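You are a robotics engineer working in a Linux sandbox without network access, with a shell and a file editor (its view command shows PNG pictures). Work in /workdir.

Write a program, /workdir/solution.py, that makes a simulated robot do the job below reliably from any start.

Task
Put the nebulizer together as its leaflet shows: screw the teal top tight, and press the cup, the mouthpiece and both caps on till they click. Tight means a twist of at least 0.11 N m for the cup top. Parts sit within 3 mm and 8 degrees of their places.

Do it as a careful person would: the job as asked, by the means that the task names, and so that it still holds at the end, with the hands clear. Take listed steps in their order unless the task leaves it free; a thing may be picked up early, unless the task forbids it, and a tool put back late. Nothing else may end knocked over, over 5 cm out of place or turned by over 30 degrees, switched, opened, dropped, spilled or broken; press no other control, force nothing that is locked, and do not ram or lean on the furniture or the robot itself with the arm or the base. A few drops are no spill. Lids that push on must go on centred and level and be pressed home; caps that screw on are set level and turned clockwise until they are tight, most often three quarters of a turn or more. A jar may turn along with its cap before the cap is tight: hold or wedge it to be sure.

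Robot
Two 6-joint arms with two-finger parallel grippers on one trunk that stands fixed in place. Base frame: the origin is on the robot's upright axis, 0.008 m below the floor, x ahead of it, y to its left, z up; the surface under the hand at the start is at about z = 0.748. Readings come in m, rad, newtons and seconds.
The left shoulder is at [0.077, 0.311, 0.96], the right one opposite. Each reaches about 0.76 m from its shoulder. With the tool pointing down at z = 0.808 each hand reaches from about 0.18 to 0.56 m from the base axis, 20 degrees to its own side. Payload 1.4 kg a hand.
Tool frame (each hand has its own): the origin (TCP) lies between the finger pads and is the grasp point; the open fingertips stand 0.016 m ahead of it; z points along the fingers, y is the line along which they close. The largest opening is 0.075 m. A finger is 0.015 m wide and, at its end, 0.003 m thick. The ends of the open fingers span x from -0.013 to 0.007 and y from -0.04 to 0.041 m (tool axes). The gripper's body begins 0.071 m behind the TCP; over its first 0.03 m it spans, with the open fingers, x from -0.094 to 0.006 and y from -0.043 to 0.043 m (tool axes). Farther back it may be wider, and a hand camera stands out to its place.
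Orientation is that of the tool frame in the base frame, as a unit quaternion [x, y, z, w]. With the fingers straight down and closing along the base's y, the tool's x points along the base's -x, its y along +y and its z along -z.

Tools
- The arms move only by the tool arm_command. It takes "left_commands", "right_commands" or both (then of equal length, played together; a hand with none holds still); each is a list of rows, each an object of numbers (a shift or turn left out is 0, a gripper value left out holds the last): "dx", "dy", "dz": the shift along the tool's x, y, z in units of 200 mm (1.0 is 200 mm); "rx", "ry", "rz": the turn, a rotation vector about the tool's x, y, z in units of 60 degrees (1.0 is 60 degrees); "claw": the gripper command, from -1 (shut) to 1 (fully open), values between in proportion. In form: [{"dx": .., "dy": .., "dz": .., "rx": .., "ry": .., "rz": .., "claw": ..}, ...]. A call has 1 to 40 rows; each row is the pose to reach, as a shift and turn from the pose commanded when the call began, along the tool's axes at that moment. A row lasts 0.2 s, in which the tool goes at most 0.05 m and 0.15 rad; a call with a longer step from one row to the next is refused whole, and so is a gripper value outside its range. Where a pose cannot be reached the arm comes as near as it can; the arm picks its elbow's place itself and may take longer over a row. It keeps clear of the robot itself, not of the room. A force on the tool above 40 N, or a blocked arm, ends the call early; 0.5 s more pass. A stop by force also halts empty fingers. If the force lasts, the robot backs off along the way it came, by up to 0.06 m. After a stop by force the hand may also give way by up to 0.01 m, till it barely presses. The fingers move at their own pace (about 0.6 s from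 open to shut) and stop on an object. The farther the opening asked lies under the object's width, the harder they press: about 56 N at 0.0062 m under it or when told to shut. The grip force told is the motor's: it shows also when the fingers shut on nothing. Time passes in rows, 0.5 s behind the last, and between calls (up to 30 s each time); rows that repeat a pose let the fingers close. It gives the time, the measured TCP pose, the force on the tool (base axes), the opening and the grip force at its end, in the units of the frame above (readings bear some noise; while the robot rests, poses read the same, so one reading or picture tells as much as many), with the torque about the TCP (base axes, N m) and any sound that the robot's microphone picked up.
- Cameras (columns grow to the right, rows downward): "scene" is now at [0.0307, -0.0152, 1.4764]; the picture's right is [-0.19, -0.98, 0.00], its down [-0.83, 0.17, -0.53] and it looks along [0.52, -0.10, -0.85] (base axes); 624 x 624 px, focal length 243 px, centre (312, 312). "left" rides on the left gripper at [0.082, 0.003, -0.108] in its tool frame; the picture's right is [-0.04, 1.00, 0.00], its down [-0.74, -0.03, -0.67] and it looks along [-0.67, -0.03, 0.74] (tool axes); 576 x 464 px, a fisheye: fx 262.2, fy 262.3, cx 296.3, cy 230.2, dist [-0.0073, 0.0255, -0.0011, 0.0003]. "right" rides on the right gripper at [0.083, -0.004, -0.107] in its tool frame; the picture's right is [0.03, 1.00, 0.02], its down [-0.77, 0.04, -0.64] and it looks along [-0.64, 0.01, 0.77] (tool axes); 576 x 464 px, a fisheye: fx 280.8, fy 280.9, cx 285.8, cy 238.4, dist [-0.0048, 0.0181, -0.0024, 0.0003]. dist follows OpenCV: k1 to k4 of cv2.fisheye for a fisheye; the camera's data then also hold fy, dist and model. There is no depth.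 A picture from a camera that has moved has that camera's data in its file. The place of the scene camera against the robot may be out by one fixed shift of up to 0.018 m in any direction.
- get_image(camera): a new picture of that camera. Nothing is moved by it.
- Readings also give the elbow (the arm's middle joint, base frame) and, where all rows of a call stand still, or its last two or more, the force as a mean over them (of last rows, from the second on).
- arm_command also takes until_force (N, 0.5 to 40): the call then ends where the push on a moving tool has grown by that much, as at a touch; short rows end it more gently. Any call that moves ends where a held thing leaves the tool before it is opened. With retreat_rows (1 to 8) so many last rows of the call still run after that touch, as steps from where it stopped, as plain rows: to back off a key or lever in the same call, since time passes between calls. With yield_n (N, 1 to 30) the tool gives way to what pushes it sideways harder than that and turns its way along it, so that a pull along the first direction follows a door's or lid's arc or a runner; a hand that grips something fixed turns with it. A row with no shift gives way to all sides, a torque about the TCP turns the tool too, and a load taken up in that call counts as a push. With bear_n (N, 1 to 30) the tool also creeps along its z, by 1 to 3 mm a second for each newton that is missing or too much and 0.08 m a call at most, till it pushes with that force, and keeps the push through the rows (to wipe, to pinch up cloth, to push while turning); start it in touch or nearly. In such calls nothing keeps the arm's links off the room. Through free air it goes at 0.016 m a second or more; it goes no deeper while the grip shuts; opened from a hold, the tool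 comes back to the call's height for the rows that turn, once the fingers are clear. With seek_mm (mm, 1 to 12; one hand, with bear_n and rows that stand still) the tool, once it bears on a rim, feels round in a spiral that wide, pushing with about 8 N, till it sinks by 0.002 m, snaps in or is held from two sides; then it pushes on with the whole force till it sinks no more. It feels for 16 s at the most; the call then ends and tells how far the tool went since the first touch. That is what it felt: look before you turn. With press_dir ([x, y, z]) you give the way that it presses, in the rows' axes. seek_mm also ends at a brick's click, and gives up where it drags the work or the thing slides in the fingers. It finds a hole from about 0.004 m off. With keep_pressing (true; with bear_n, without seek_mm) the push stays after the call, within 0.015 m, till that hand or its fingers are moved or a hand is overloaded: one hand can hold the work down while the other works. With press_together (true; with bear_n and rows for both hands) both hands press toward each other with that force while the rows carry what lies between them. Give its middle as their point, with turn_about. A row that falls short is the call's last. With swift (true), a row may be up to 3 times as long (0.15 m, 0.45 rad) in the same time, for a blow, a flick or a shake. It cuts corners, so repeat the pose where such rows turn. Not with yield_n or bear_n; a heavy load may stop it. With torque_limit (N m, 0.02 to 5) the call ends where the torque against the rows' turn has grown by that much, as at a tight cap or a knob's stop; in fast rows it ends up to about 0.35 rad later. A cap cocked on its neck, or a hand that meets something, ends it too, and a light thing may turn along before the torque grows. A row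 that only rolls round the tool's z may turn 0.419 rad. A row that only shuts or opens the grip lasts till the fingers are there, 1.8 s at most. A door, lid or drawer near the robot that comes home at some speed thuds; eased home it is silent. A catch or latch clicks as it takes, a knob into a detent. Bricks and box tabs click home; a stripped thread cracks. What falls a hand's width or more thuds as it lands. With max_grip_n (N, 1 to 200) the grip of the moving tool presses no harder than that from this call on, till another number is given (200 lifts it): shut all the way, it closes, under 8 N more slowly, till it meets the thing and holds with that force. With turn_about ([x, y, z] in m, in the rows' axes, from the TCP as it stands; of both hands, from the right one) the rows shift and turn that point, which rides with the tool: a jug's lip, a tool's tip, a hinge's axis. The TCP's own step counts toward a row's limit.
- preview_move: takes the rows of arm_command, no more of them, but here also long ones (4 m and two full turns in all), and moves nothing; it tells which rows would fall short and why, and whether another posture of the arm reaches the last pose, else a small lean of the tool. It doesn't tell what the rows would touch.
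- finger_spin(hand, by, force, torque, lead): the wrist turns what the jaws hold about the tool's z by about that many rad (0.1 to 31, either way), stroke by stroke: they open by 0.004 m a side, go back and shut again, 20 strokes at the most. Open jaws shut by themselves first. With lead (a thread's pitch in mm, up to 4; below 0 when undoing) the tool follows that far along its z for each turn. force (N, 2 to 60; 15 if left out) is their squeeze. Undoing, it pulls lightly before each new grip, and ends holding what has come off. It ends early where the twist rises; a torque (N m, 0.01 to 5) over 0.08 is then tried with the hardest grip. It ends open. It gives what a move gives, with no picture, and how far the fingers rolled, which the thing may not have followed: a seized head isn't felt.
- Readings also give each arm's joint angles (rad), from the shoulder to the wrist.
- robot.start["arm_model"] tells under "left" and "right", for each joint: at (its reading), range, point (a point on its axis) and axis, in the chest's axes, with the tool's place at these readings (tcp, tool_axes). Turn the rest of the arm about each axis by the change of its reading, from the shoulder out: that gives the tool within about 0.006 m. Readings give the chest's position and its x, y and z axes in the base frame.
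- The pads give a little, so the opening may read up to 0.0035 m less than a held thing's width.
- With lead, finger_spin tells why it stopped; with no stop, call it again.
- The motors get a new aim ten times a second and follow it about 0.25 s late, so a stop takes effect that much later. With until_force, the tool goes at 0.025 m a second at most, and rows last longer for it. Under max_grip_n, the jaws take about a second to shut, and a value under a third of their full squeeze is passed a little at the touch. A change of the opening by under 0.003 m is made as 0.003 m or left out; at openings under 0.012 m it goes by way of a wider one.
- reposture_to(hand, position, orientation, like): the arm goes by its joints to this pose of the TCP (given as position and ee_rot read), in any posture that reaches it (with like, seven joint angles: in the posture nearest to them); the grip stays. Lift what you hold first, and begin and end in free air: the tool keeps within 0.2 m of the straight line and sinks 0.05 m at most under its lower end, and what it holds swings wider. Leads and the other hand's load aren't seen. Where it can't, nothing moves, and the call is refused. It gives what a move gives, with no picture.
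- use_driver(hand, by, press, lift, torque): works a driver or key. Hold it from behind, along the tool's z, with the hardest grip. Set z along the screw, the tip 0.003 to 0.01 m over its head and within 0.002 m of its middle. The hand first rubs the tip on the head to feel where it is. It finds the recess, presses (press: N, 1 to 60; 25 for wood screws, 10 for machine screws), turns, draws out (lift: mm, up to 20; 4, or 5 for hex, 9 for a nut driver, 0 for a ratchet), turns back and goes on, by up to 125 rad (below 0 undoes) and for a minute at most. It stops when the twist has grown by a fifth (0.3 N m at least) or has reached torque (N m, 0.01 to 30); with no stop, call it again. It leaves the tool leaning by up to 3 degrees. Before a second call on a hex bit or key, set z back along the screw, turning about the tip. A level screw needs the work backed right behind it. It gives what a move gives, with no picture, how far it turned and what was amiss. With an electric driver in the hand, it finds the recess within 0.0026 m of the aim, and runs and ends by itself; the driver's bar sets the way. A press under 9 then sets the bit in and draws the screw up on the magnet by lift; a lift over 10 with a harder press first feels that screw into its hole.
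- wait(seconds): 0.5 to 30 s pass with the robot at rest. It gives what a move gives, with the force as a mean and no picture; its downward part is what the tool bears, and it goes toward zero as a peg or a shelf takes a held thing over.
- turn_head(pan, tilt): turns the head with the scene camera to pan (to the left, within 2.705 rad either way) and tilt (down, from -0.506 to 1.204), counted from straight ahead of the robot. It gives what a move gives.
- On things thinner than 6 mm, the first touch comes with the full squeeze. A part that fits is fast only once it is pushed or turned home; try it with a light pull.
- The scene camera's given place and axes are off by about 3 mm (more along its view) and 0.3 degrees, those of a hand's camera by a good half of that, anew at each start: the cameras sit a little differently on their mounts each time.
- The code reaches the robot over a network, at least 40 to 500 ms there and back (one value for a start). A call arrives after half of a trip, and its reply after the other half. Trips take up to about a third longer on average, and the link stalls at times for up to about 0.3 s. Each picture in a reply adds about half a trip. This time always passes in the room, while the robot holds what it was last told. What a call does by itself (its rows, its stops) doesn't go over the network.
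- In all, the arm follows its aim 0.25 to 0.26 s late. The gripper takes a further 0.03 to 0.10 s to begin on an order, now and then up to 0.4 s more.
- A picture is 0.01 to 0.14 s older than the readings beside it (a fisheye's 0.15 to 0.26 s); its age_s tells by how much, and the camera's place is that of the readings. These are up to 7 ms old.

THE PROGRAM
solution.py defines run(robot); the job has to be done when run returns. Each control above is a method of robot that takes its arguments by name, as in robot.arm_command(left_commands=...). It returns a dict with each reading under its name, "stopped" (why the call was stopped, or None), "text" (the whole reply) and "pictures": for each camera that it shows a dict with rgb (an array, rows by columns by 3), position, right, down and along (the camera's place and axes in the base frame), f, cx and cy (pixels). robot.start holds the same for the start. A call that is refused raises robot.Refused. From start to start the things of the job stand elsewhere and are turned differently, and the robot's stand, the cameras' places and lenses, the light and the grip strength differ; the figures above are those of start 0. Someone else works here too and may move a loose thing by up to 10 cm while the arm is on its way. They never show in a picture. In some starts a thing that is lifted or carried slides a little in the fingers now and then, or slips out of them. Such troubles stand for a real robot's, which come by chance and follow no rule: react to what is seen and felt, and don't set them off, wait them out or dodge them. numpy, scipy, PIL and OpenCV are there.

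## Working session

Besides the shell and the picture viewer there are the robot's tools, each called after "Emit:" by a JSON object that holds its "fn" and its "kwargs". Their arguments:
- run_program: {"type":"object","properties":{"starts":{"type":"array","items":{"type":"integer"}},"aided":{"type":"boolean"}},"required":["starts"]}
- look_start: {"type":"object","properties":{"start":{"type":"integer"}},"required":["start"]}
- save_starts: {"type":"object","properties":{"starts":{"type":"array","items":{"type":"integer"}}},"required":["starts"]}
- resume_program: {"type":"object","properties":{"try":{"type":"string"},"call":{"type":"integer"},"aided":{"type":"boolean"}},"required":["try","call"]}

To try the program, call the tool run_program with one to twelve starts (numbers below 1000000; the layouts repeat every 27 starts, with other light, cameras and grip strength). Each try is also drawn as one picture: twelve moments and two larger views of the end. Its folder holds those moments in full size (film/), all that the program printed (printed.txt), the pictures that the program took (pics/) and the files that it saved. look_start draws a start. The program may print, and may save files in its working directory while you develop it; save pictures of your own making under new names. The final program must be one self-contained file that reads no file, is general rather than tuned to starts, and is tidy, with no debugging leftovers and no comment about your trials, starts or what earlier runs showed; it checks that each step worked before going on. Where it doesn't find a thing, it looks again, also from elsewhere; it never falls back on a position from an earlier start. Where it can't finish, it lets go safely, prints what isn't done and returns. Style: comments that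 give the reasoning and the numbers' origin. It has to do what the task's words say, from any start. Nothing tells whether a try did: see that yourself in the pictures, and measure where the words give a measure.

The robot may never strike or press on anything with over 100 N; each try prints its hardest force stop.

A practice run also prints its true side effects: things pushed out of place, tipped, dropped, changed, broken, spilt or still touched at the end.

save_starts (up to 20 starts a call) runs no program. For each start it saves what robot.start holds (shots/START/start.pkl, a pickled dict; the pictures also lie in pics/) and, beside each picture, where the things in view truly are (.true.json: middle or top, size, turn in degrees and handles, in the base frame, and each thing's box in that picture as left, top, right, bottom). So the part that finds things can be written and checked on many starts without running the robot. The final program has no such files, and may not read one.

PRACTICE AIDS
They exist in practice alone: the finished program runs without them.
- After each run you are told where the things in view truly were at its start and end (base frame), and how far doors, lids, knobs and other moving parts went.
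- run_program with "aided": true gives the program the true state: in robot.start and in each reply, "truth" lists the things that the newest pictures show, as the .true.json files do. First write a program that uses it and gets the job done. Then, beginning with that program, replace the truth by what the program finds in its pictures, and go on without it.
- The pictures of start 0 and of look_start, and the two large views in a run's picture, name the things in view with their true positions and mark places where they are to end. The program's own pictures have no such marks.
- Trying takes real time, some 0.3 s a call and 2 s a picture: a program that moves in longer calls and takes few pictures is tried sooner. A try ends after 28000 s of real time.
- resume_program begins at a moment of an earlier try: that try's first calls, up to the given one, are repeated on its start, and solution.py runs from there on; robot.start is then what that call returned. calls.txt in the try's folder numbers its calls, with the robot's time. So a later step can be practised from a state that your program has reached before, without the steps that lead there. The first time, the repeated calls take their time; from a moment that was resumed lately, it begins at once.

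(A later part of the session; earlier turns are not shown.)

```bash
cd /workdir; cat src/a_base.py src/b_shapes.py
```

```text
"""Assemble the nebulizer.

The arms are soft and read their own pose some millimetres and degrees wrong,
so everything is measured by fitting the outlines of known solids to edges in
the pictures. The compressor serves as the target that calibrates both arms.
One hand carries a part, the other watches from the side while it is lined up.

Lengths are in metres unless a table says mm; poses are 4 x 4 matrices.
"""
import itertools
from collections import Counter
from contextlib import suppress
from dataclasses import dataclass, replace

import cv2
import numpy as np
from numpy.linalg import inv, norm
from scipy.spatial import ConvexHull
from scipy.spatial.transform import Rotation

MM = 0.001
DEG = np.pi / 180
UP = np.array([0.0, 0.0, 1.0])


class Trouble(Exception):
    """A step did not work out; the text says why."""


class Missing(Trouble):
    """A part is not where it was thought to be."""


class Stopped(Trouble):
    """The robot cut a move short."""


# ------------------------------------------------------------------ geometry

def unit(v):
    return v / (norm(v, axis=-1, keepdims=True) + 1e-15)


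def frame(axes, origin=(0, 0, 0)):
    pose = np.eye(4)
    pose[:3, :3], pose[:3, 3] = axes, origin
    return pose


def shift(x=0.0, y=0.0, z=0.0):
    return np.array([[1, 0, 0, x], [0, 1, 0, y], [0, 0, 1, z], [0, 0, 0, 1.0]])


def rx(angle):
    c, s = np.cos(angle), np.sin(angle)
    return np.array([[1, 0, 0, 0], [0, c, -s, 0], [0, s, c, 0], [0, 0, 0, 1]])


def ry(angle):
    c, s = np.cos(angle), np.sin(angle)
    return np.array([[c, 0, s, 0], [0, 1, 0, 0], [-s, 0, c, 0], [0, 0, 0, 1]])


def rz(angle):
    c, s = np.cos(angle), np.sin(angle)
    return np.array([[c, -s, 0, 0], [s, c, 0, 0], [0, 0, 1, 0], [0, 0, 0, 1]])


def motion(six):
    """The pose for a shift and a rotation vector."""
    return frame(cv2.Rodrigues(np.array(six[3:], float))[0], six[:3])


def twist(pose):
    """The shift and rotation vector of a pose."""
    return np.r_[pose[:3, 3], Rotation.from_matrix(pose[:3, :3]).as_rotvec()]


def carry(pose, points):
    return points @ pose[:3, :3].T + pose[:3, 3]


def blend(start, end, share):
    """The pose that share of the straight way from start to end."""
    return start @ motion(share * twist(inv(start) @ end))


def about(point, turn):
    """A turn, made about a point instead of the origin."""
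    return shift(*point) @ turn @ shift(*-point)


def attitude(heading, pitch):
    """Tool pointing down, then raised by pitch toward the heading."""
    return rz(heading) @ ry(np.pi - pitch)


def bearing(v):
    return np.arctan2(v[1], v[0])


def wrap(angle):
    return (angle + np.pi) % (2 * np.pi) - np.pi


def angle_between(a, b):
    return np.arccos(np.clip(unit(a) @ unit(b), -1, 1))


def thinned(points, spacing):
    return points[np.unique((points / spacing).round(), axis=0, return_index=True)[1]]


class Link:
    """A pose on a parent link. A fit may move it; give holds the standard
    deviations (mm, then degrees) of that move along and about its own axes."""

    def __init__(self, local, parent=None, give=(0,) * 6):
        self.prior, self.parent = local, parent
        self.give = np.array(give) * np.repeat([MM, DEG], 3)
        self.moved = np.zeros(6)

    @property
    def local(self):
        return self.prior @ motion(self.moved * self.give) if self.moved.any() else self.prior

    @property
    def pose(self):
        return self.local if self.parent is None else self.parent.pose @ self.local

    def settle(self):
        self.prior, self.moved = self.local, np.zeros(6)

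    def hangs_on(self, link):
        return self is link or (self.parent is not None and self.parent.hangs_on(link))


# -------------------------------------------------------------------- solids

class Hulls:
    """A body made of convex pieces, for sight lines and clearances."""

    def __init__(self, clouds):
        planes = [np.unique(ConvexHull(c).equations.round(6), axis=0) for c in clouds]
        most = max(map(len, planes))
        self.planes = np.array([np.resize(p, (most, 4)) for p in planes], np.float32).transpose(1, 0, 2)
        self.pieces = clouds
        self.corners = np.vstack(clouds)
        self.low, self.high = self.corners.min(0), self.corners.max(0)
        self.middle = (self.low + self.high) / 2
        self.radius = norm(self.corners - self.middle, axis=1).max()

    def sides(self, points):
        """How far the points lie outside of each plane: plane x piece x point."""
        return self.planes[..., :3] @ points.T.astype(np.float32) + self.planes[..., 3:]

    def gap(self, points, most):
        """The clearance to the nearest of the points, counted up to most."""
        near = points[((points > self.low - most) & (points < self.high + most)).all(1)]
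        return min(most, float(self.sides(near).max(0).min())) if len(near) else most

    def hides(self, points, eye, swell):
        """Which sight lines from the eye to the points cross the swollen body."""
        at_point, at_eye = self.sides(points) - swell, self.sides(eye[None]) - swell
        fall = at_point - at_eye
        crossing = at_point / np.where(fall == 0, -1e-9, fall)
        enter = np.where(fall > 0, crossing, 0).max(0)
        leave = np.where(fall > 0, 1, crossing).min(0)
        return (np.maximum(enter, 0) < np.minimum(leave, 1)).any(0)


class Solid(Hulls):
    """A body of lofts: rings of points that run from its foot over its top."""

    SPACING = 3 * MM

    def __init__(self, *lofts, creases_above=-1.0):
        edges, clouds, skin = [], [], []
        for rings in lofts:
            ahead = np.roll(rings, -1, 1)
            normal = unit(np.cross(ahead[1:] - rings[:-1], rings[1:] - ahead[:-1]))
            rise = np.diff(rings, axis=0)
            for i in range(1, len(rise)):
                edges.append(np.stack([(rings[i] + ahead[i]) / 2, ahead[i] - rings[i],
                                       normal[i - 1], normal[i]], 1))
            for i, step in enumerate(rise):
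                count = int(norm(step, axis=1).max() / self.SPACING + 0.99)
                rows = [rings[i] + step * (k + 0.5) / count for k in range(count)]
                skin += rows + [rings[i + 1]]
                height = -step.mean(0) @ normal[0].mean(0)
                if height > 0.1 * MM:
                    clouds.append(np.vstack(rings[i:i + 2]))
                    edges += [np.stack([row, step / count, np.roll(normal[i], 1, 0), normal[i]], 1)
                              for row in rows]
        super().__init__(clouds)
        edges = np.vstack(edges)
        bend = (edges[:, 2] * edges[:, 3]).sum(1)
        self.points, self.along, self.face_a, self.face_b = edges[bend < 0.9999].transpose(1, 0, 2)
        self.sharp = (bend[bend < 0.9999] < np.cos(50 * DEG)) & (self.points[:, 2] > creases_above)
        self.skin = thinned(np.vstack(skin), self.SPACING)

    def outline(self, eye):
        """The edge samples seen from the eye, and which of them are rims
        against a background and not just creases."""
        to_eye = eye - self.points
        front_a, front_b = (to_eye * self.face_a).sum(1) > 0, (to_eye * self.face_b).sum(1) > 0
        rim = front_a != front_b
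        seen = np.flatnonzero(rim | (self.sharp & front_a))
        seen = seen[~self.hides(self.points[seen], eye, -0.05 * MM)]
        return seen, rim[seen]


def turned(profile, x=0.0, y=0.0):
    """The loft of a (radius, height) profile about an upright axis."""
    angles = np.arange(32) * np.pi / 16
    return np.array([np.c_[x + r * np.cos(angles), y + r * np.sin(angles), np.full(32, z)]
                     for r, z in [(0, profile[0][1])] + list(profile)])


def slab(half_x, half_y, corner, profile):
    """The loft of a rounded rectangle with an (inset, height) profile."""
    centres, outward = [], []
    signs = np.array([(1, 1), (-1, 1), (-1, -1), (1, -1), (1, 1)])
    for k in range(4):
        angles = (k + np.r_[np.linspace(0, 1, 6), np.ones(14)]) * np.pi / 2
        outward.append(np.c_[np.cos(angles), np.sin(angles)])
        centres.append(np.r_[[signs[k]] * 5, np.linspace(signs[k], signs[k + 1], 16)[:-1]])
    centres, outward = np.vstack(centres) * [half_x - corner, half_y - corner], np.vstack(outward)
    rings = [np.c_[centres + outward * (corner - inset), np.full(len(centres), z)] for inset, z in profile]
    return np.array([rings[0] * UP] + rings + [rings[-1] * UP])


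def spout(sections):
    """The loft along -y of ellipses (distance, height, half width, half thickness).
    Each is the polygon of the same 32 tangents, so that all faces are flat."""
    angles, half = np.arange(32) * np.pi / 16, np.pi / 32
    rings = []
    for y, z, a, b in [sections[0][:2] + (0, 0)] + list(sections) + [sections[-1][:2] + (0, 0)]:
        before, after = (np.hypot(a * np.sin(angles + k), b * np.cos(angles + k)) for k in (-half, half))
        corners = ((after + before) / np.cos(half) + 1j * (after - before) / np.sin(half)) / 2 * np.exp(1j * angles)
        rings.append(np.c_[-corners.imag, np.full(32, -y), z + corners.real])
    return np.array(rings)


def box(xs, ys, zs):
    return np.array(list(itertools.product(xs, ys, zs)), float)


# ---------------------------------------------------------------- the things
# Shapes are in mm, measured by fitting outlines to pictures. A set of parts is
# some percent larger or smaller as a whole; that scale is measured on the spot.

@dataclass(frozen=True)
class Kind:
    """What is known beforehand about a part. Heights count from its foot."""
    profile: tuple      # (radius, height) from the foot over the top
    height: float
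    grips: tuple        # (radius, lowest, highest) of the walls it may be held by
    rests: tuple        # tilts in degrees, other than upright, at which it can lie
    colour: tuple       # log red/green, blue/green and brightness against a tray's floor
    socket: tuple       # where its axis belongs on the compressor
    seat: float         # the height of its foot over the table when it is pushed home
    entry: float        # how far above that it first meets what takes it
    onto: str = None    # the part that it goes onto, if not the compressor
    bind: float = 0.0   # how far above it a push fit has to be pressed from; 0 for other parts
    squeeze: int = 200  # the grip's limit in N; 200 is the full grip of about 54 N
    spout: tuple = ()


FILTER_SOCKET, VIAL_SOCKET, CUP_SOCKET = (-56.1, 26.4), (-56.1, -27.7), (48.1, 8.3)
PLATE = 61.2        # height of the compressor's blue plate
FLOOR = 4.0         # height of a tray's floor

# In the leaflet's order. Its view from above has the spout toward the
# compressor's front, which is -y of both.
KINDS = {
    "air filter": Kind(
        profile=((9.7, 0.6), (9.7, 25.3), (0, 25.3)), height=26,
        grips=((10, 1, 25),), rests=(90,), colour=(0.03, -0.05, 0),
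        socket=FILTER_SOCKET, seat=61, entry=13.5, squeeze=15),
    "filter cap": Kind(
        profile=((17.05, 0.4), (17.05, 31.3), (0, 31.3)), height=32,
        grips=((17, 1, 31),), rests=(90,), colour=(0.02, -0.01, -0.45),
        socket=FILTER_SOCKET, seat=61, entry=26, onto="air filter", bind=3),
    "saline vial": Kind(
        profile=((6.7, 0.4), (6.7, 34.2), (2.9, 39.3), (0, 39.3)), height=50,
        grips=((7, 1, 34),), rests=(90,), colour=(0.3, 0.04, -0.3),
        socket=VIAL_SOCKET, seat=61, entry=13.5, squeeze=15),
    "medicine cup": Kind(
        profile=((7.8, 0.3), (7.8, 15.9), (16.1, 15.9), (20, 21.8), (19.85, 55.8), (16.85, 55.8), (16.85, 22)),
        height=56, grips=((20, 22, 55),), rests=(90,), colour=(0.03, -0.01, 0.05),
        socket=CUP_SOCKET, seat=65, entry=16, bind=4),
    "mist baffle": Kind(
        profile=((7.7, 0.4), (7.7, 23.3), (14.1, 23.3), (14.1, 23.8), (5.8, 26.2), (5.8, 45.5), (0, 45.5)),
        height=46, grips=((6, 27, 45.5),), rests=(75, 111), colour=(-0.55, 0.45, -0.6),
        socket=CUP_SOCKET, seat=87, entry=16, onto="medicine cup", squeeze=25),
    "cup top": Kind(
        profile=((24.1, 0.2), (24.1, 12), (13.9, 27), (10.3, 27), (10.3, 41.6), (7.2, 41.6), (7.2, 30)),
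        height=42, grips=((10.5, 28, 41.5), (24, 1, 12)), rests=(115, 180), colour=(-0.85, 0.03, -0.7),
        socket=CUP_SOCKET, seat=118, entry=3, onto="medicine cup"),
    "mouthpiece": Kind(
        profile=((14.05, 0.3), (14.05, 42.2), (10.4, 42.2), (10.4, 49.8), (7.5, 49.8), (7.5, 42)), height=50,
        grips=((14, 1, 42), (10.5, 42.5, 49.5)), rests=(90, -90), colour=(0.04, -0.04, -0.05),
        socket=CUP_SOCKET, seat=138.5, entry=14, onto="cup top", bind=9,
        spout=((8, 26.1, 8.8, 8.5), (56.2, 37.7, 13.55, 4.2))),
    "valve cap": Kind(
        profile=((14.4, 0.6), (14.4, 15.3), (0, 15.3)), height=16,
        grips=((14.5, 1, 15),), rests=(90,), colour=(-0.58, -0.48, -0.55),
        socket=CUP_SOCKET, seat=180, entry=8.5, onto="mouthpiece", bind=2),
}

TRAYS = ("left tray", "right tray")
# A tray's ring (x, y, outer radius, inner radius, top) and peg (x, y, radius, top).
STANDS = {"small stands": ((-42, 36, 10.1, 7.3, 13), (42, 36, 3.6, 18)),
          "large stands": ((-42, -34.4, 14.8, 9.3, 21), (42, 36.4, 10.1, 19))}


def part_solid(kind, scale):
    lofts = [turned(kind.profile)] + ([spout(kind.spout)] if kind.spout else [])
    solid = Solid(*(loft * scale * MM for loft in lofts))
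    if kind.height > max(z for _, z in kind.profile) + 2:
        # The vial's flat tab may face any way: it counts as an obstacle only.
        tab = turned([(6, kind.height - 5), (6, kind.height)]).reshape(-1, 3)[::3]
        solid.skin = np.vstack([solid.skin, tab * scale * MM])
    return solid


def tube(x, y, outer, inner, foot, top):
    return turned([(outer, foot), (outer, top), (inner, top), (inner, top - 2)], x, y)


def tray_solid(scale):
    return Solid(slab(85, 74.6, 12, [(0, 0), (0, 7.5), (2, 7.5)])[:-1] * scale * MM)


def stands_solid(name, scale):
    (*ring, ring_top), (x, y, radius, top) = STANDS[name]
    lofts = tube(*ring, FLOOR, ring_top), turned([(radius, FLOOR), (radius, top), (0, top)], x, y)
    return Solid(*(loft * scale * MM for loft in lofts))


def compressor_solid(scale):
    body = [(6.2, 7), (1.8, 8.8), (0, 13.2), (0, 46.3), (1.4, 51.6), (5.2, 55.4), (10.5, 56.8)]
    lofts = (slab(95, 65, 12, body), slab(83.6, 53.4, 13.1, [(0, 56.8), (0, PLATE)]),
             tube(*FILTER_SOCKET, 13.1, 10, PLATE, 74.6), tube(*VIAL_SOCKET, 11, 7.7, PLATE, 75),
             tube(*CUP_SOCKET, 16, 8.6, PLATE, 81))
    return Solid(*(loft * scale * MM for loft in lofts), creases_above=(PLATE + 1) * scale * MM)


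# --------------------------------------------------------------- the gripper
# Tool axes, mm. A finger's sections: z, front x, back x, thickness.

FINGER = ((-50, 7, -74, 22.5), (-13, 7, -27, 7), (15.3, 6, -5.7, 2.6))
WIDEST = 0.075


def finger_loft(sign):
    rings = [np.array([(front, 0, z), (front, sign * thick, z), (back, sign * thick, z), (back, 0, z)])[::sign]
             for z, front, back, thick in FINGER]
    return np.array([[rings[0].mean(0)] * 4] + rings + [[rings[-1].mean(0)] * 4]) * MM


def finger_pieces(opening):
    pieces = []
    for sign in (1, -1):
        rings = finger_loft(sign)
        heel = np.array([(x, sign * y, z) for x, thick, z in ((-27, 7, -13), (-94, 16, -36), (-94, 25, -62), (7, 25, -62), (7, 22, -50))
                         for y in (0, thick)]) * MM
        pieces += [piece + [0, sign * opening / 2, 0] for piece in (np.vstack(rings[2:4]), np.vstack([rings[2], heel]))]
    return pieces


def body_pieces():
    """The rail block and the motor behind it."""
    return [box((-96, 7), (-46, 46), (-80, -58)) * MM, np.vstack(turned([(36, -210), (36, -75)], x=-44)[1:, ::4]) * MM]


def camera_pieces(mount):
    """The camera, a 22 mm cube behind its lens, and its stalk."""
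    camera = carry(mount, box((-14, 14), (-14, 14), (-28, 3)) * MM)
    return [camera, np.vstack([camera.mean(0) + box(*[(-6 * MM, 6 * MM)] * 3), box((-10,), (-6, 6), (-128, -110)) * MM])]
```

```bash
cd /workdir; cat src/c_vision.py src/d_arm.py
```

```text
# ------------------------------------------------------------------ pictures

def sample(image, pixels):
    """Bilinear samples of an image; zero outside of it."""
    count = pixels.size // 2
    rows = np.zeros((count // 256 + 1, 256, 2), np.float32)
    rows.reshape(-1, 2)[:count] = pixels.reshape(-1, 2)
    values = cv2.remap(image, rows, None, cv2.INTER_LINEAR).reshape(rows.size // 2, -1)
    return values[:count].reshape(pixels.shape[:-1] + image.shape[2:])


class Thing:
    """A solid at a place."""

    def __init__(self, name, solid, link):
        self.name, self.solid, self.link = name, solid, link
        self.evidence = 0.0     # how well the pictures that found it showed it

    @property
    def pose(self):
        return self.link.pose

    @property
    def middle(self):
        return carry(self.pose, self.solid.middle)

    def hinge(self, give):
        """Let fits move it about its middle, with this give in the room's axes."""
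        pivot = Link(shift(*self.middle), give=give)
        self.link = Link(inv(pivot.pose) @ self.pose, pivot)
        return pivot

    def fix(self):
        self.link = Link(self.pose)


class View:
    """A picture with its lens and the link of its camera."""

    def __init__(self, picture):
        self.rgb = picture["rgb"]
        self.lab = cv2.GaussianBlur(cv2.cvtColor(self.rgb.astype(np.float32) / 255, cv2.COLOR_RGB2Lab), (0, 0), 0.6)
        axes = Rotation.from_matrix(np.array([picture[k] for k in ("right", "down", "along")]).T)
        self.told = frame(axes.as_matrix(), picture["position"])
        self.link = Link(self.told)
        self.focal = np.array([picture["f"], picture.get("fy", picture["f"])])
        self.centre = np.array([picture["cx"], picture["cy"]])
        self.dist = picture["dist"] if picture.get("model") == "fisheye" else None
        self.smooth = cv2.GaussianBlur(self.rgb.astype(np.float32), (0, 0), 1.0)
        self.grey = np.log([200.0] * 3)
        self.blockers = []
        self.free = np.zeros(self.rgb.shape[:2], np.float32)
        self.free[4:-4, 4:-4] = 1
        if self.dist is not None:
            rows, columns = np.indices(self.free.shape)
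            # The fisheye's image circle ends at least 1.1 focal lengths out.
            self.free *= np.hypot(columns - self.centre[0], rows - self.centre[1]) < 1.07 * self.focal[0]

    def project(self, points):
        local = carry(inv(self.link.pose), points)
        if self.dist is None:
            return local[..., :2] / np.maximum(local[..., 2:], MM) * self.focal + self.centre
        aside = np.hypot(local[..., 0], local[..., 1]) + 1e-12
        # Past 90 degrees the lens's polynomial could fold points back into the picture.
        angle = np.minimum(np.arctan2(aside, local[..., 2]), np.pi / 2)
        bent = angle * np.polyval(np.r_[self.dist[::-1], 1], angle * angle)
        return local[..., :2] * (bent / aside)[..., None] * self.focal + self.centre

    def shows(self, points, others=()):
        """Which points are in the picture and behind neither a hand nor one of the others."""
        seen = sample(self.free, self.project(points)) > 0.99
        eye = self.link.pose[:3, 3]
        sight = unit(points - eye)
        for other, swell in [(other, 0.3 * MM) for other in others if other.name not in TRAYS] + self.blockers:
            back = inv(other.pose)
            to_middle = other.middle - eye
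            near = seen & (to_middle @ to_middle - (sight @ to_middle) ** 2 < (other.solid.radius + swell) ** 2)
            if near.any():
                seen[near] = ~other.solid.hides(carry(back, points[near]), carry(back, eye), swell)
        return seen

    def tints(self, pixels):
        """Log red/green, blue/green and brightness, against this camera's grey."""
        red, green, blue = np.moveaxis(np.log(sample(self.smooth, pixels) + 10) - self.grey, -1, 0)
        return np.stack([red - green, blue - green, (red + green + blue) / 3], -1)


class Outline:
    """What a view should show of a thing's edges, and what it does show there."""

    STEP = 0.25     # px between samples across an edge
    HALF = 3.0      # the Lab contrast that counts as half an edge: a few times the grain

    def __init__(self, view, thing, others=()):
        self.view, self.thing = view, thing
        pose, eye = thing.pose, view.link.pose[:3, 3]
        index, rim = thing.solid.outline(carry(inv(pose), eye))
        points = carry(pose, thing.solid.points[index])
        seen = view.shows(points, [other for other in others if other.name != thing.name])
        sight = unit(points - eye)
        along = thing.solid.along[index] @ pose[:3, :3].T
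        pixel = norm(points - eye, axis=1, keepdims=True) / view.focal[0]
        across = np.cross(sight, along) / pixel
        # Samples under 3 px apart tell less than one measurement each.
        weight = np.minimum(norm(across, axis=1) / 3, 1) * np.where(rim, 1, 0.4)
        outward = (thing.solid.face_a + thing.solid.face_b)[index] @ pose[:3, :3].T
        across = unit(across) * np.where((across * outward).sum(1, keepdims=True) < 0, -1, 1)
        self.share = weight[seen].sum() / (weight.sum() + 1e-9)
        self.index, self.rim, self.weight, self.points = index[seen], rim[seen], weight[seen], points[seen]
        self.slope = (across / pixel)[seen]
        self.pixels = view.project(self.points)
        self.across = view.project((points + across * pixel)[seen]) - self.pixels
        self.along = unit(view.project((points + along / 10)[seen]) - self.pixels)

    def colours(self, offsets):
        """Lab colours at these distances (px) outside of each sample."""
        line = self.pixels[:, None] + self.across[:, None] * np.asarray(offsets)[:, None]
        return sum(sample(self.view.lab, line + k * self.along[:, None]) for k in (-1.2, 0, 1.2)) / 3

    def edges(self, reach, half=HALF):
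        """Offsets up to reach px, and for each sample the strength (0 to 1)
        of the edge that peaks at each offset."""
        count = int(reach / self.STEP)
        offsets = np.arange(-count - 4, count + 5) * self.STEP
        colours = self.colours(offsets)
        contrast = norm(colours[:, 6:] - colours[:, :-6], axis=2)
        contrast = cv2.GaussianBlur(contrast, (7, 1), 1.5, borderType=cv2.BORDER_REPLICATE)
        inner = contrast[:, 1:-1]
        peak = (inner >= contrast[:, :-2]) & (inner > contrast[:, 2:])
        # Sharpening leaves a weak echo beside a strong edge.
        peak &= inner > 0.4 * cv2.dilate(contrast, np.ones((1, 21)))[:, 1:-1]
        return offsets[4:-4], peak * inner ** 2 / (inner ** 2 + half ** 2) * (0.7 + 0.3 * inner / (inner + 15))

    def nearest(self, reach):
        """The offset and the strength of the likeliest edge at each sample."""
        offsets, strength = self.edges(reach)
        strength = strength * np.exp(-(offsets / reach) ** 2 * 2)
        return offsets[strength.argmax(1)], strength.max(1)

    def support(self):
        """How well edges back the outline: about 0.1 on a bare top, 0.6 on the thing."""
        return float(self.nearest(2.0)[1] @ self.weight / self.weight.sum()) if self.weight.sum() > 2 else 0.0

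    def salience(self):
        """By how much the outline has more edges than lines 4 and 7 px beside it.
        Print and clutter have edges everywhere, and score about nothing."""
        offsets, strength = self.edges(9, self.HALF / 2)
        on, *beside = (self.weight @ (strength * np.exp(-(offsets - at) ** 2 / 2)).max(1) for at in (0, -7, -4, 4, 7))
        return (on - np.mean(beside)) / (self.weight.sum() + 2)

    def jacobian(self, links):
        """The px that each sample moves across its edge per unit of each link's give."""
        blocks = []
        for link in links:
            sign = self.thing.link.hangs_on(link) - self.view.link.hangs_on(link)
            pose = link.pose
            lever = np.cross(self.points - pose[:3, 3], self.slope)
            blocks.append(sign * np.c_[self.slope @ pose[:3, :3], lever @ pose[:3, :3]] * link.give)
        return np.hstack(blocks)


def outlines(views, things, others):
    found = (Outline(view, thing, others) for view in views for thing in things)
    return [outline for outline in found if len(outline.points) > 2]


def snap(link, views, things, others, reach=12):
    """Move a link to where the things' outlines meet the most edges. Trying
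    many moves at once avoids being caught by the nearest wrong edge."""
    lines = outlines(views, things, others)
    if not lines:
        return
    jacobian = np.vstack([line.jacobian([link]) for line in lines]) / Outline.STEP
    strength = np.vstack([line.edges(reach)[1] * line.weight[:, None] for line in lines]).astype(np.float32)
    strength = np.pad(strength, ((0, 0), (12, 12)))
    rows, last = np.arange(len(strength)), strength.shape[1] - 1
    draws = np.random.default_rng(0)
    moves = np.zeros((1, 6))
    for spread, blur in ((1.3, 1.5), (0.4, 1.0), (0.15, 0.7), (0.06, 0.7)):
        bell = np.exp(-0.5 * (np.arange(-11, 12) * Outline.STEP / blur) ** 2)
        field = np.max([np.roll(strength, k - 11, 1) * b for k, b in enumerate(bell)], 0)
        moves = np.r_[moves, np.resize(moves, (1000, 6)) + spread * draws.normal(size=(1000, 6)) * (link.give > 0)]
        columns = np.clip(moves @ jacobian.T + last / 2 + 0.5, 0, last).astype(int)
        score = field[rows, columns].sum(1) - 0.5 * ((moves + link.moved) ** 2).sum(1)
        moves = moves[np.argsort(-score)[:12]]
    link.moved = link.moved + moves[0]


def refine(links, views, things, others, reaches=(3.0, 2.0, 1.5)):
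    """Least squares of the links on the nearest edges. Returns what the edges
    alone tell about the links, as an information matrix in units of give."""
    size = 6 * len(links)
    for reach in reaches:
        information, pull = np.zeros((size, size)), -np.concatenate([link.moved for link in links])
        for line in outlines(views, things, others):
            offset, strength = line.nearest(reach)
            jacobian = line.jacobian(links)
            weighted = jacobian.T * (line.weight * strength)
            information += weighted @ jacobian
            pull += weighted @ offset
        step = np.linalg.solve(information + np.eye(size), pull)
        for link, part in zip(links, step.reshape(-1, 6)):
            link.moved = link.moved + part
    return information


def follow(link, views, thing, others, reach=12):
    """Snap and refine a thing's link. An outline changes its form as the thing
    turns, so where it is free to turn the fit starts from several turns."""
    fits = []
    for start in [np.zeros(6)] + [2 * sign * np.eye(6)[k] for k in range(3, 6) for sign in (1, -1) if link.give[k] > 3.5 * DEG]:
        link.moved = start
        snap(link, views, [thing], others, reach)
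        refine([link], views, [thing], others)
        support = sum(line.support() for line in outlines(views, [thing], others)) / len(views)
        fits.append((support - 0.003 * link.moved @ link.moved, link.moved))
    link.moved = max(fits, key=lambda fit: fit[0])[1]


def grid(centre, span, step):
    """A square of places: rows run along x, columns along y."""
    line = np.arange(-int(span / step), int(span / step) + 1) * step
    return np.stack(np.meshgrid(centre[0] + line, centre[1] + line, indexing="ij"), -1)


def at_height(places, height):
    return np.concatenate([places, np.full(places.shape[:-1] + (1,), height)], -1)


class EdgeMap:
    """A view laid onto a level plane, as the strength of edges in 12 directions.
    There, every edge of a solid moves in proportion to the solid."""

    HIDDEN = 0.2    # what an unseen edge counts: more than clutter, less than a match

    def __init__(self, view, centre, span, level, step, others):
        self.eye, self.level, self.step = view.link.pose[:3, 3], level, step
        points = at_height(grid(centre, span, step), level)
        self.corner, self.size = points[0, 0, :2], len(points)
        coarse = points[::4, ::4]
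        seen = view.shows(coarse.reshape(-1, 3), others).reshape(coarse.shape[:2]).astype(np.float32)
        seen = cv2.resize(seen, points.shape[:2]) > 0.99
        image = cv2.GaussianBlur(sample(view.lab, view.project(points)), (0, 0), 1.0)
        dx, dy = (cv2.Sobel(image, -1, *way, scale=1 / 8) for way in ((0, 1), (1, 0)))
        xx, xy, yy = (cv2.GaussianBlur((a * b).sum(2), (0, 0), 0.8) for a, b in ((dx, dx), (dx, dy), (dy, dy)))
        double = np.arange(12, dtype=np.float32)[:, None, None] * np.float32(np.pi / 6)
        agreement = ((yy - xx) * np.cos(double) - 2 * xy * np.sin(double)) / (xx + yy + 1.0)
        self.field = np.where(seen, np.maximum(agreement, -0.3), np.float32(self.HIDDEN)).ravel()

    def score(self, solid, rest, places):
        """How well the solid's outline meets edges at each of some close places."""
        middle = np.r_[places.mean(0), 0]
        index, rim = solid.outline(carry(inv(rest), self.eye - middle))
        rays = carry(rest, solid.points[index]) + middle - self.eye
        along = solid.along[index] @ rest[:3, :3].T
        length = np.cumsum(norm(np.cross(unit(rays), along), axis=1) * np.where(rim, 1, 0.4))
        chosen = np.searchsorted(length, (np.arange(48) + 0.5) / 48 * length[-1])
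        rays, along = rays[chosen], along[chosen]
        along = along - rays * along[:, 2:] / rays[:, 2:]
        cell = np.round(bearing(along.T) * 12 / np.pi).astype(int) % 12
        spread = (self.level - self.eye[2]) / rays[:, 2] / self.step
        for axis in (0, 1):
            at = ((places[:, axis, None] - middle[axis] + rays[:, axis]) * spread
                  + (self.eye[axis] - self.corner[axis]) / self.step + 0.5)
            cell = cell * self.size + np.clip(at, 0, self.size - 1).astype(int)
        return self.field[cell].mean(1)


def likeness(tints, colour):
    """0 to 1. Shade and glare change brightness and saturation much, hue little."""
    hue = np.array(colour[:2])
    miss = tints[..., :2] - hue
    paler = miss @ unit(hue)
    strong = norm(hue)
    return np.exp(-0.5 * ((paler / (0.07 + 0.35 * strong)) ** 2
                          + np.maximum((miss ** 2).sum(-1) - paler ** 2, 0) / (0.07 + 0.12 * strong) ** 2
                          + ((tints[..., 2] - colour[2]) / 0.35) ** 2))


def search(solid, colour, rests, views, centre, span, step, others, keep=6):
    """The likeliest poses of a solid: one of the rests, shifted to near the centre."""
    level = np.mean([carry(rest, solid.middle)[2] for rest in rests])
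    places = grid(centre, span, step).reshape(-1, 2)
    points = at_height(places, level)
    if colour:
        seen = np.array([view.shows(points, others) for view in views])
        alike = np.array([likeness(view.tints(view.project(points)), colour) > 0.03 for view in views])
        places = places[2 * (seen & alike).sum(0) >= np.maximum(seen.sum(0), 1)]
    if not len(places):
        return []
    low, high = places.min(0), places.max(0)
    maps = [EdgeMap(view, (low + high) / 2, (high - low).max() / 2 + solid.radius + 0.06, level, step / 2, others)
            for view in views]
    tile = np.unique((places - low) // (30 * step), axis=0, return_inverse=True)[1].ravel()
    found = []
    for close in (places[tile == k] for k in range(tile.max() + 1)):
        for rest in rests:
            score = sum(edges.score(solid, rest, close) for edges in maps)
            for _ in range(2):
                best = close[score.argmax()]
                found.append((score.max(), shift(*best) @ rest))
                score[norm(close - best, axis=1) < 6 * step] = -9
    poses = []
    for _, pose in sorted(found, key=lambda pair: -pair[0]):
        if all(norm(carry(pose - other, solid.skin[::20]), axis=1).max() > 5 * step for other in poses):
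            poses.append(pose)
            if len(poses) == keep:
                break
    return poses


# ------------------------------------------------------------------ the arms

class Arm:
    """One arm's geometry, its readings, and its rows of commands."""

    # From the robot's arm model, reduced to a planar arm with a two-axis wrist.
    UPPER, FORE, KINK, WRIST = 0.264, np.hypot(0.06, 0.245), np.arctan2(0.06, 0.245), 0.074
    TOOL = shift(0.044, 0, 0.1664)
    LOWEST = np.array([-2.58, -1.53, 0.42, -1.53, 0.04, -2.05])
    HIGHEST = np.array([3.01, 2.05, 3.05, 1.53, 3.10, 2.05])
    USUAL = np.array([0.3, 0.7, 1.3, 0.7, 1.57, 0])
    # Joint stiffness in N m/rad, from pressing on the table.
    STIFFNESS = np.array([80, 80, 80, 12, 12, 12])
    NIMBLE = np.array([0.2, 0.5, 0.5, 1, 1, 0.3])
    # Why the tool is not where it is read, as standard deviations: each joint's
    # offset, sag and gain, then the poses of the arm's base and of the hand.
    ERRORS = np.r_[0.015, 0.02, 0.02, 0.04, 0.03, 0.04, [0.03] * 3, [0.1] * 3, [0.006] * 6,
                   [0.003] * 3, [0.005] * 3, [0.002] * 3, [0.004] * 3]

    def __init__(self, robot, side):
        self.robot, self.side = robot, side
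        self.mirror = 1 if side == "right" else -1
        self.base = shift(0.06, -0.3 * self.mirror, 0.96)
        self.correct_by(np.zeros(len(self.ERRORS)))
        self.note(robot.start)
        self.sent = self.read
        self.lens = View(robot.start["pictures"][side])
        self.mount = inv(self.read) @ self.lens.told
        self.held = None        # a Thing whose link is its pose in the tool's axes
        self.hold = None        # how the fingers are shut on a part, if they are
        self.in_step = False    # whether sent is what the robot takes as commanded
        self.trim = np.eye(4)   # what the last picture added to the calibration hereabouts
        self.heard = ""
        self.grey = np.log([200.0] * 3)
        self.calibrated = False
        self.shapes = {}

    def note(self, reply):
        axes = Rotation.from_quat(reply[self.side + "_ee_rot"]).as_matrix()
        self.read = frame(axes, reply[self.side + "_position"])
        self.opening = reply[self.side + "_gripper_width"]
        self.angles = reply[self.side + "_joint angles"]
        self.torque = reply[self.side + "_torque"]
        self.force = np.array(reply.get(self.side + "_mean force", reply[self.side + "_contact_force"]))  #DEV

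    def forward(self, q):
        lean = np.array([q[1], q[1] + q[2] - self.KINK, q[1] + q[2] + q[3]])
        lengths = [self.UPPER, self.FORE, self.WRIST]
        return (self.base @ rz(self.mirror * q[0]) @ shift(0.02 + np.sin(lean) @ lengths, 0, np.cos(lean) @ lengths)
                @ ry(lean[2]) @ rx(self.mirror * (q[4] - np.pi / 2)) @ rz(self.mirror * q[5]) @ self.TOOL)

    def inverse(self, pose):
        """The joint angles for a pose; a stretched elbow where it is too far."""
        wrist = carry(pose, -self.TOOL[:3, 3]) - self.base[:3, 3]
        swing = bearing(wrist)
        rest = rz(-swing) @ pose
        lean = np.arctan2(rest[0, 2], rest[2, 2]) % (2 * np.pi)
        rest = ry(-lean) @ rest
        out = np.hypot(wrist[0], wrist[1]) - 0.02 - self.WRIST * np.sin(lean)
        up = wrist[2] - self.WRIST * np.cos(lean)
        cosine = (out ** 2 + up ** 2 - self.UPPER ** 2 - self.FORE ** 2) / (2 * self.UPPER * self.FORE)
        elbow = np.arccos(min(1, max(-1, cosine)))
        shoulder = np.arctan2(out, up) - np.arctan2(self.FORE * np.sin(elbow), self.UPPER + self.FORE * np.cos(elbow))
        return np.array([self.mirror * swing, shoulder, elbow + self.KINK, lean - shoulder - elbow - self.KINK,
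                         np.pi / 2 + self.mirror * np.arctan2(-rest[1, 2], rest[2, 2]),
                         self.mirror * np.arctan2(-rest[0, 1], rest[0, 0])])

    def jacobian(self, q, point):
        """How a point of the tool moves with each joint."""
        here = carry(self.forward(q), point)
        return np.array([carry(self.forward(q + 1e-5 * step), point) - here for step in np.eye(6)]).T / 1e-5

    def true(self, read, errors=None):
        """Where the tool is when it is read at this pose."""
        offset, sag, gain, base, hand = (self.errors if errors is None else errors).reshape(5, 6)
        q = self.inverse(read)
        lever = self.jacobian(q, np.array([-0.04, 0, -0.13]))[2]
        bent = self.forward(q + offset + sag * lever + gain * (q - self.USUAL))
        return self.base @ motion(base) @ inv(self.base) @ bent @ motion(hand) @ inv(self.forward(q)) @ read

    def reading_for(self, pose):
        read = pose
        for _ in range(3):
            read = pose @ inv(self.trim @ self.true(read)) @ read
        return read

    @property
    def pose(self):
        return self.trim @ self.true(self.read)

    def correct_by(self, errors):
        self.errors = errors
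        self.stance = self.base @ motion(errors[18:24]) @ inv(self.base)

    def joints(self, pose):
        """Roughly what the joints read at a true pose."""
        return self.inverse(inv(self.stance) @ pose) - self.errors[:6]

    def pose_of(self, joints):
        return self.stance @ self.forward(joints + self.errors[:6])

    def ease(self, pose):
        """How far the joints stay from their ends at a true pose; below 0 it is out of reach."""
        q = self.joints(pose)
        return min((q - self.LOWEST).min(), (self.HIGHEST - q).min())

    def within_reach(self, pose):
        """The pose with its fingers raised outward just enough to be reached, or None."""
        outward = rz(bearing((pose - self.base)[:2, 3]))
        leaned = (about(pose[:3, 3], outward @ ry(-lean * DEG) @ inv(outward)) @ pose for lean in range(0, 60, 2))
        return next((pose for pose in leaned if self.ease(pose) > 0.05), None)

    def shape(self, opening, camera=True):
        key = round(opening / MM), camera
        if key not in self.shapes:
            self.shapes[key] = Hulls(finger_pieces(key[0] * MM) + body_pieces() + camera * camera_pieces(self.mount))
        return self.shapes[key]

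    def skin(self, pose, opening):
        """Points about a centimetre apart all over the hand, as an obstacle."""
        shares = np.linspace(0, 1, 9)[:, None, None, None]
        points = np.vstack([(shares * piece + (1 - shares) * piece[:, None]).reshape(-1, 3)
                            for piece in self.shape(opening).pieces])
        return carry(pose, thinned(points, 0.01))

    def play(self, commands, opening=None, pace=1.0, **options):
        """Send commands in the readings' terms, in rows of at most 40 mm and
        0.12 rad times the pace."""
        steps = []
        for start, end in zip([self.sent] + commands, commands):
            move = twist(inv(start) @ end)
            count = 1 + int(max(norm(move[:3]) / 0.04, norm(move[3:]) / 0.12) / pace)
            steps += [blend(start, end, (k + 1) / count) for k in range(count)]
        claw = {} if opening is None else {"claw": float(np.clip(2 * opening / WIDEST - 1, -1, 1))}
        for first in range(0, len(steps), 40):
            rows = [dict(zip(("dx", "dy", "dz", "rx", "ry", "rz"),
                             map(float, twist(inv(self.sent) @ step) / np.repeat([0.2, 60 * DEG], 3))), **claw)
                    for step in steps[first:first + 40]]
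            reply = self.robot.arm_command(**{self.side + "_commands": rows}, **options)
            self.sent = steps[first:first + 40][-1]
            self.note(reply)
            self.heard += reply["text"]
            if reply["stopped"] or "as far as the arm can" in reply["text"]:
                self.sent, self.in_step = self.read, False
                raise Stopped(f"the {self.side} hand was stopped: {reply['stopped'] or 'out of reach'}")
            if self.held and self.opening < 0.4 * self.hold.width:
                raise Trouble(f"the {self.held.name} has slipped out of the fingers")

    def reposture(self, read):
        """An absolute move, which also brings the commanded pose into step."""
        quaternion = Rotation.from_matrix(read[:3, :3]).as_quat()
        self.note(self.robot.reposture_to(hand=self.side, position=read[:3, 3].tolist(), orientation=quaternion.tolist(),
                                          like=list(self.angles)))
        self.sent, self.in_step = read, True

    @property
    def point(self):
        """What has to arrive, in the tool's axes: the foot of a held part, or else the TCP."""
        return self.held.pose[:3, 3] if self.held else np.zeros(3)

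    def miss(self, goal):
        return carry(goal, self.point) - carry(self.pose, self.point)

    def wound(self, angles):
        """The last command with its joints turned further by these angles."""
        q = self.inverse(self.sent)
        return self.forward(q + angles) @ inv(self.forward(q)) @ self.sent

    def sidestep(self, across):
        """The command for a small level shift. The wrist does most of it: the
        big joints stick, and have play that their readings do not show."""
        slope = self.jacobian(self.inverse(self.read), self.point) * self.NIMBLE
        return self.wound(self.NIMBLE * (np.linalg.pinv(slope) @ np.r_[across, 0]))

    def settle(self, goal, across=1.0 * MM, upright=1.5 * MM, tries=8):
        """Friction leaves the tool off its command, so correct until it is there."""
        for _ in range(tries):
            miss = self.miss(goal)
            if norm(miss[:2]) > 4 * MM or norm(twist(inv(goal) @ self.pose)[3:]) > 2 * DEG:
                command = shift(z=-0.3 * miss[2]) @ self.reading_for(goal) @ inv(self.read) @ self.sent
            elif norm(miss[:2]) > across or abs(miss[2]) > upright:
                command = shift(z=0.7 * miss[2] * (abs(miss[2]) > upright)) @ self.sidestep(0.8 * miss[:2])
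            else:
                return
            # Free of contact the tool trails by 10 mm at the most.
            if norm((self.sent - self.read)[:3, 3]) > 0.025:
                raise Trouble(f"the {self.side} hand is held up by something")
            self.play([command], pace=0.2)

    def pushing(self, newtons, point):
        """The command that adds a straight downward push at a point of the tool.
        A merely lower command would also push outward, as the wrist is soft."""
        return self.wound(-newtons * self.jacobian(self.inverse(self.read), point)[2] / self.STIFFNESS)

    def grip(self, newtons):
        self.play([self.sent] * 5, 0.0, max_grip_n=float(newtons))

    def open(self, opening):
        self.play([self.sent] * 2, opening)
```

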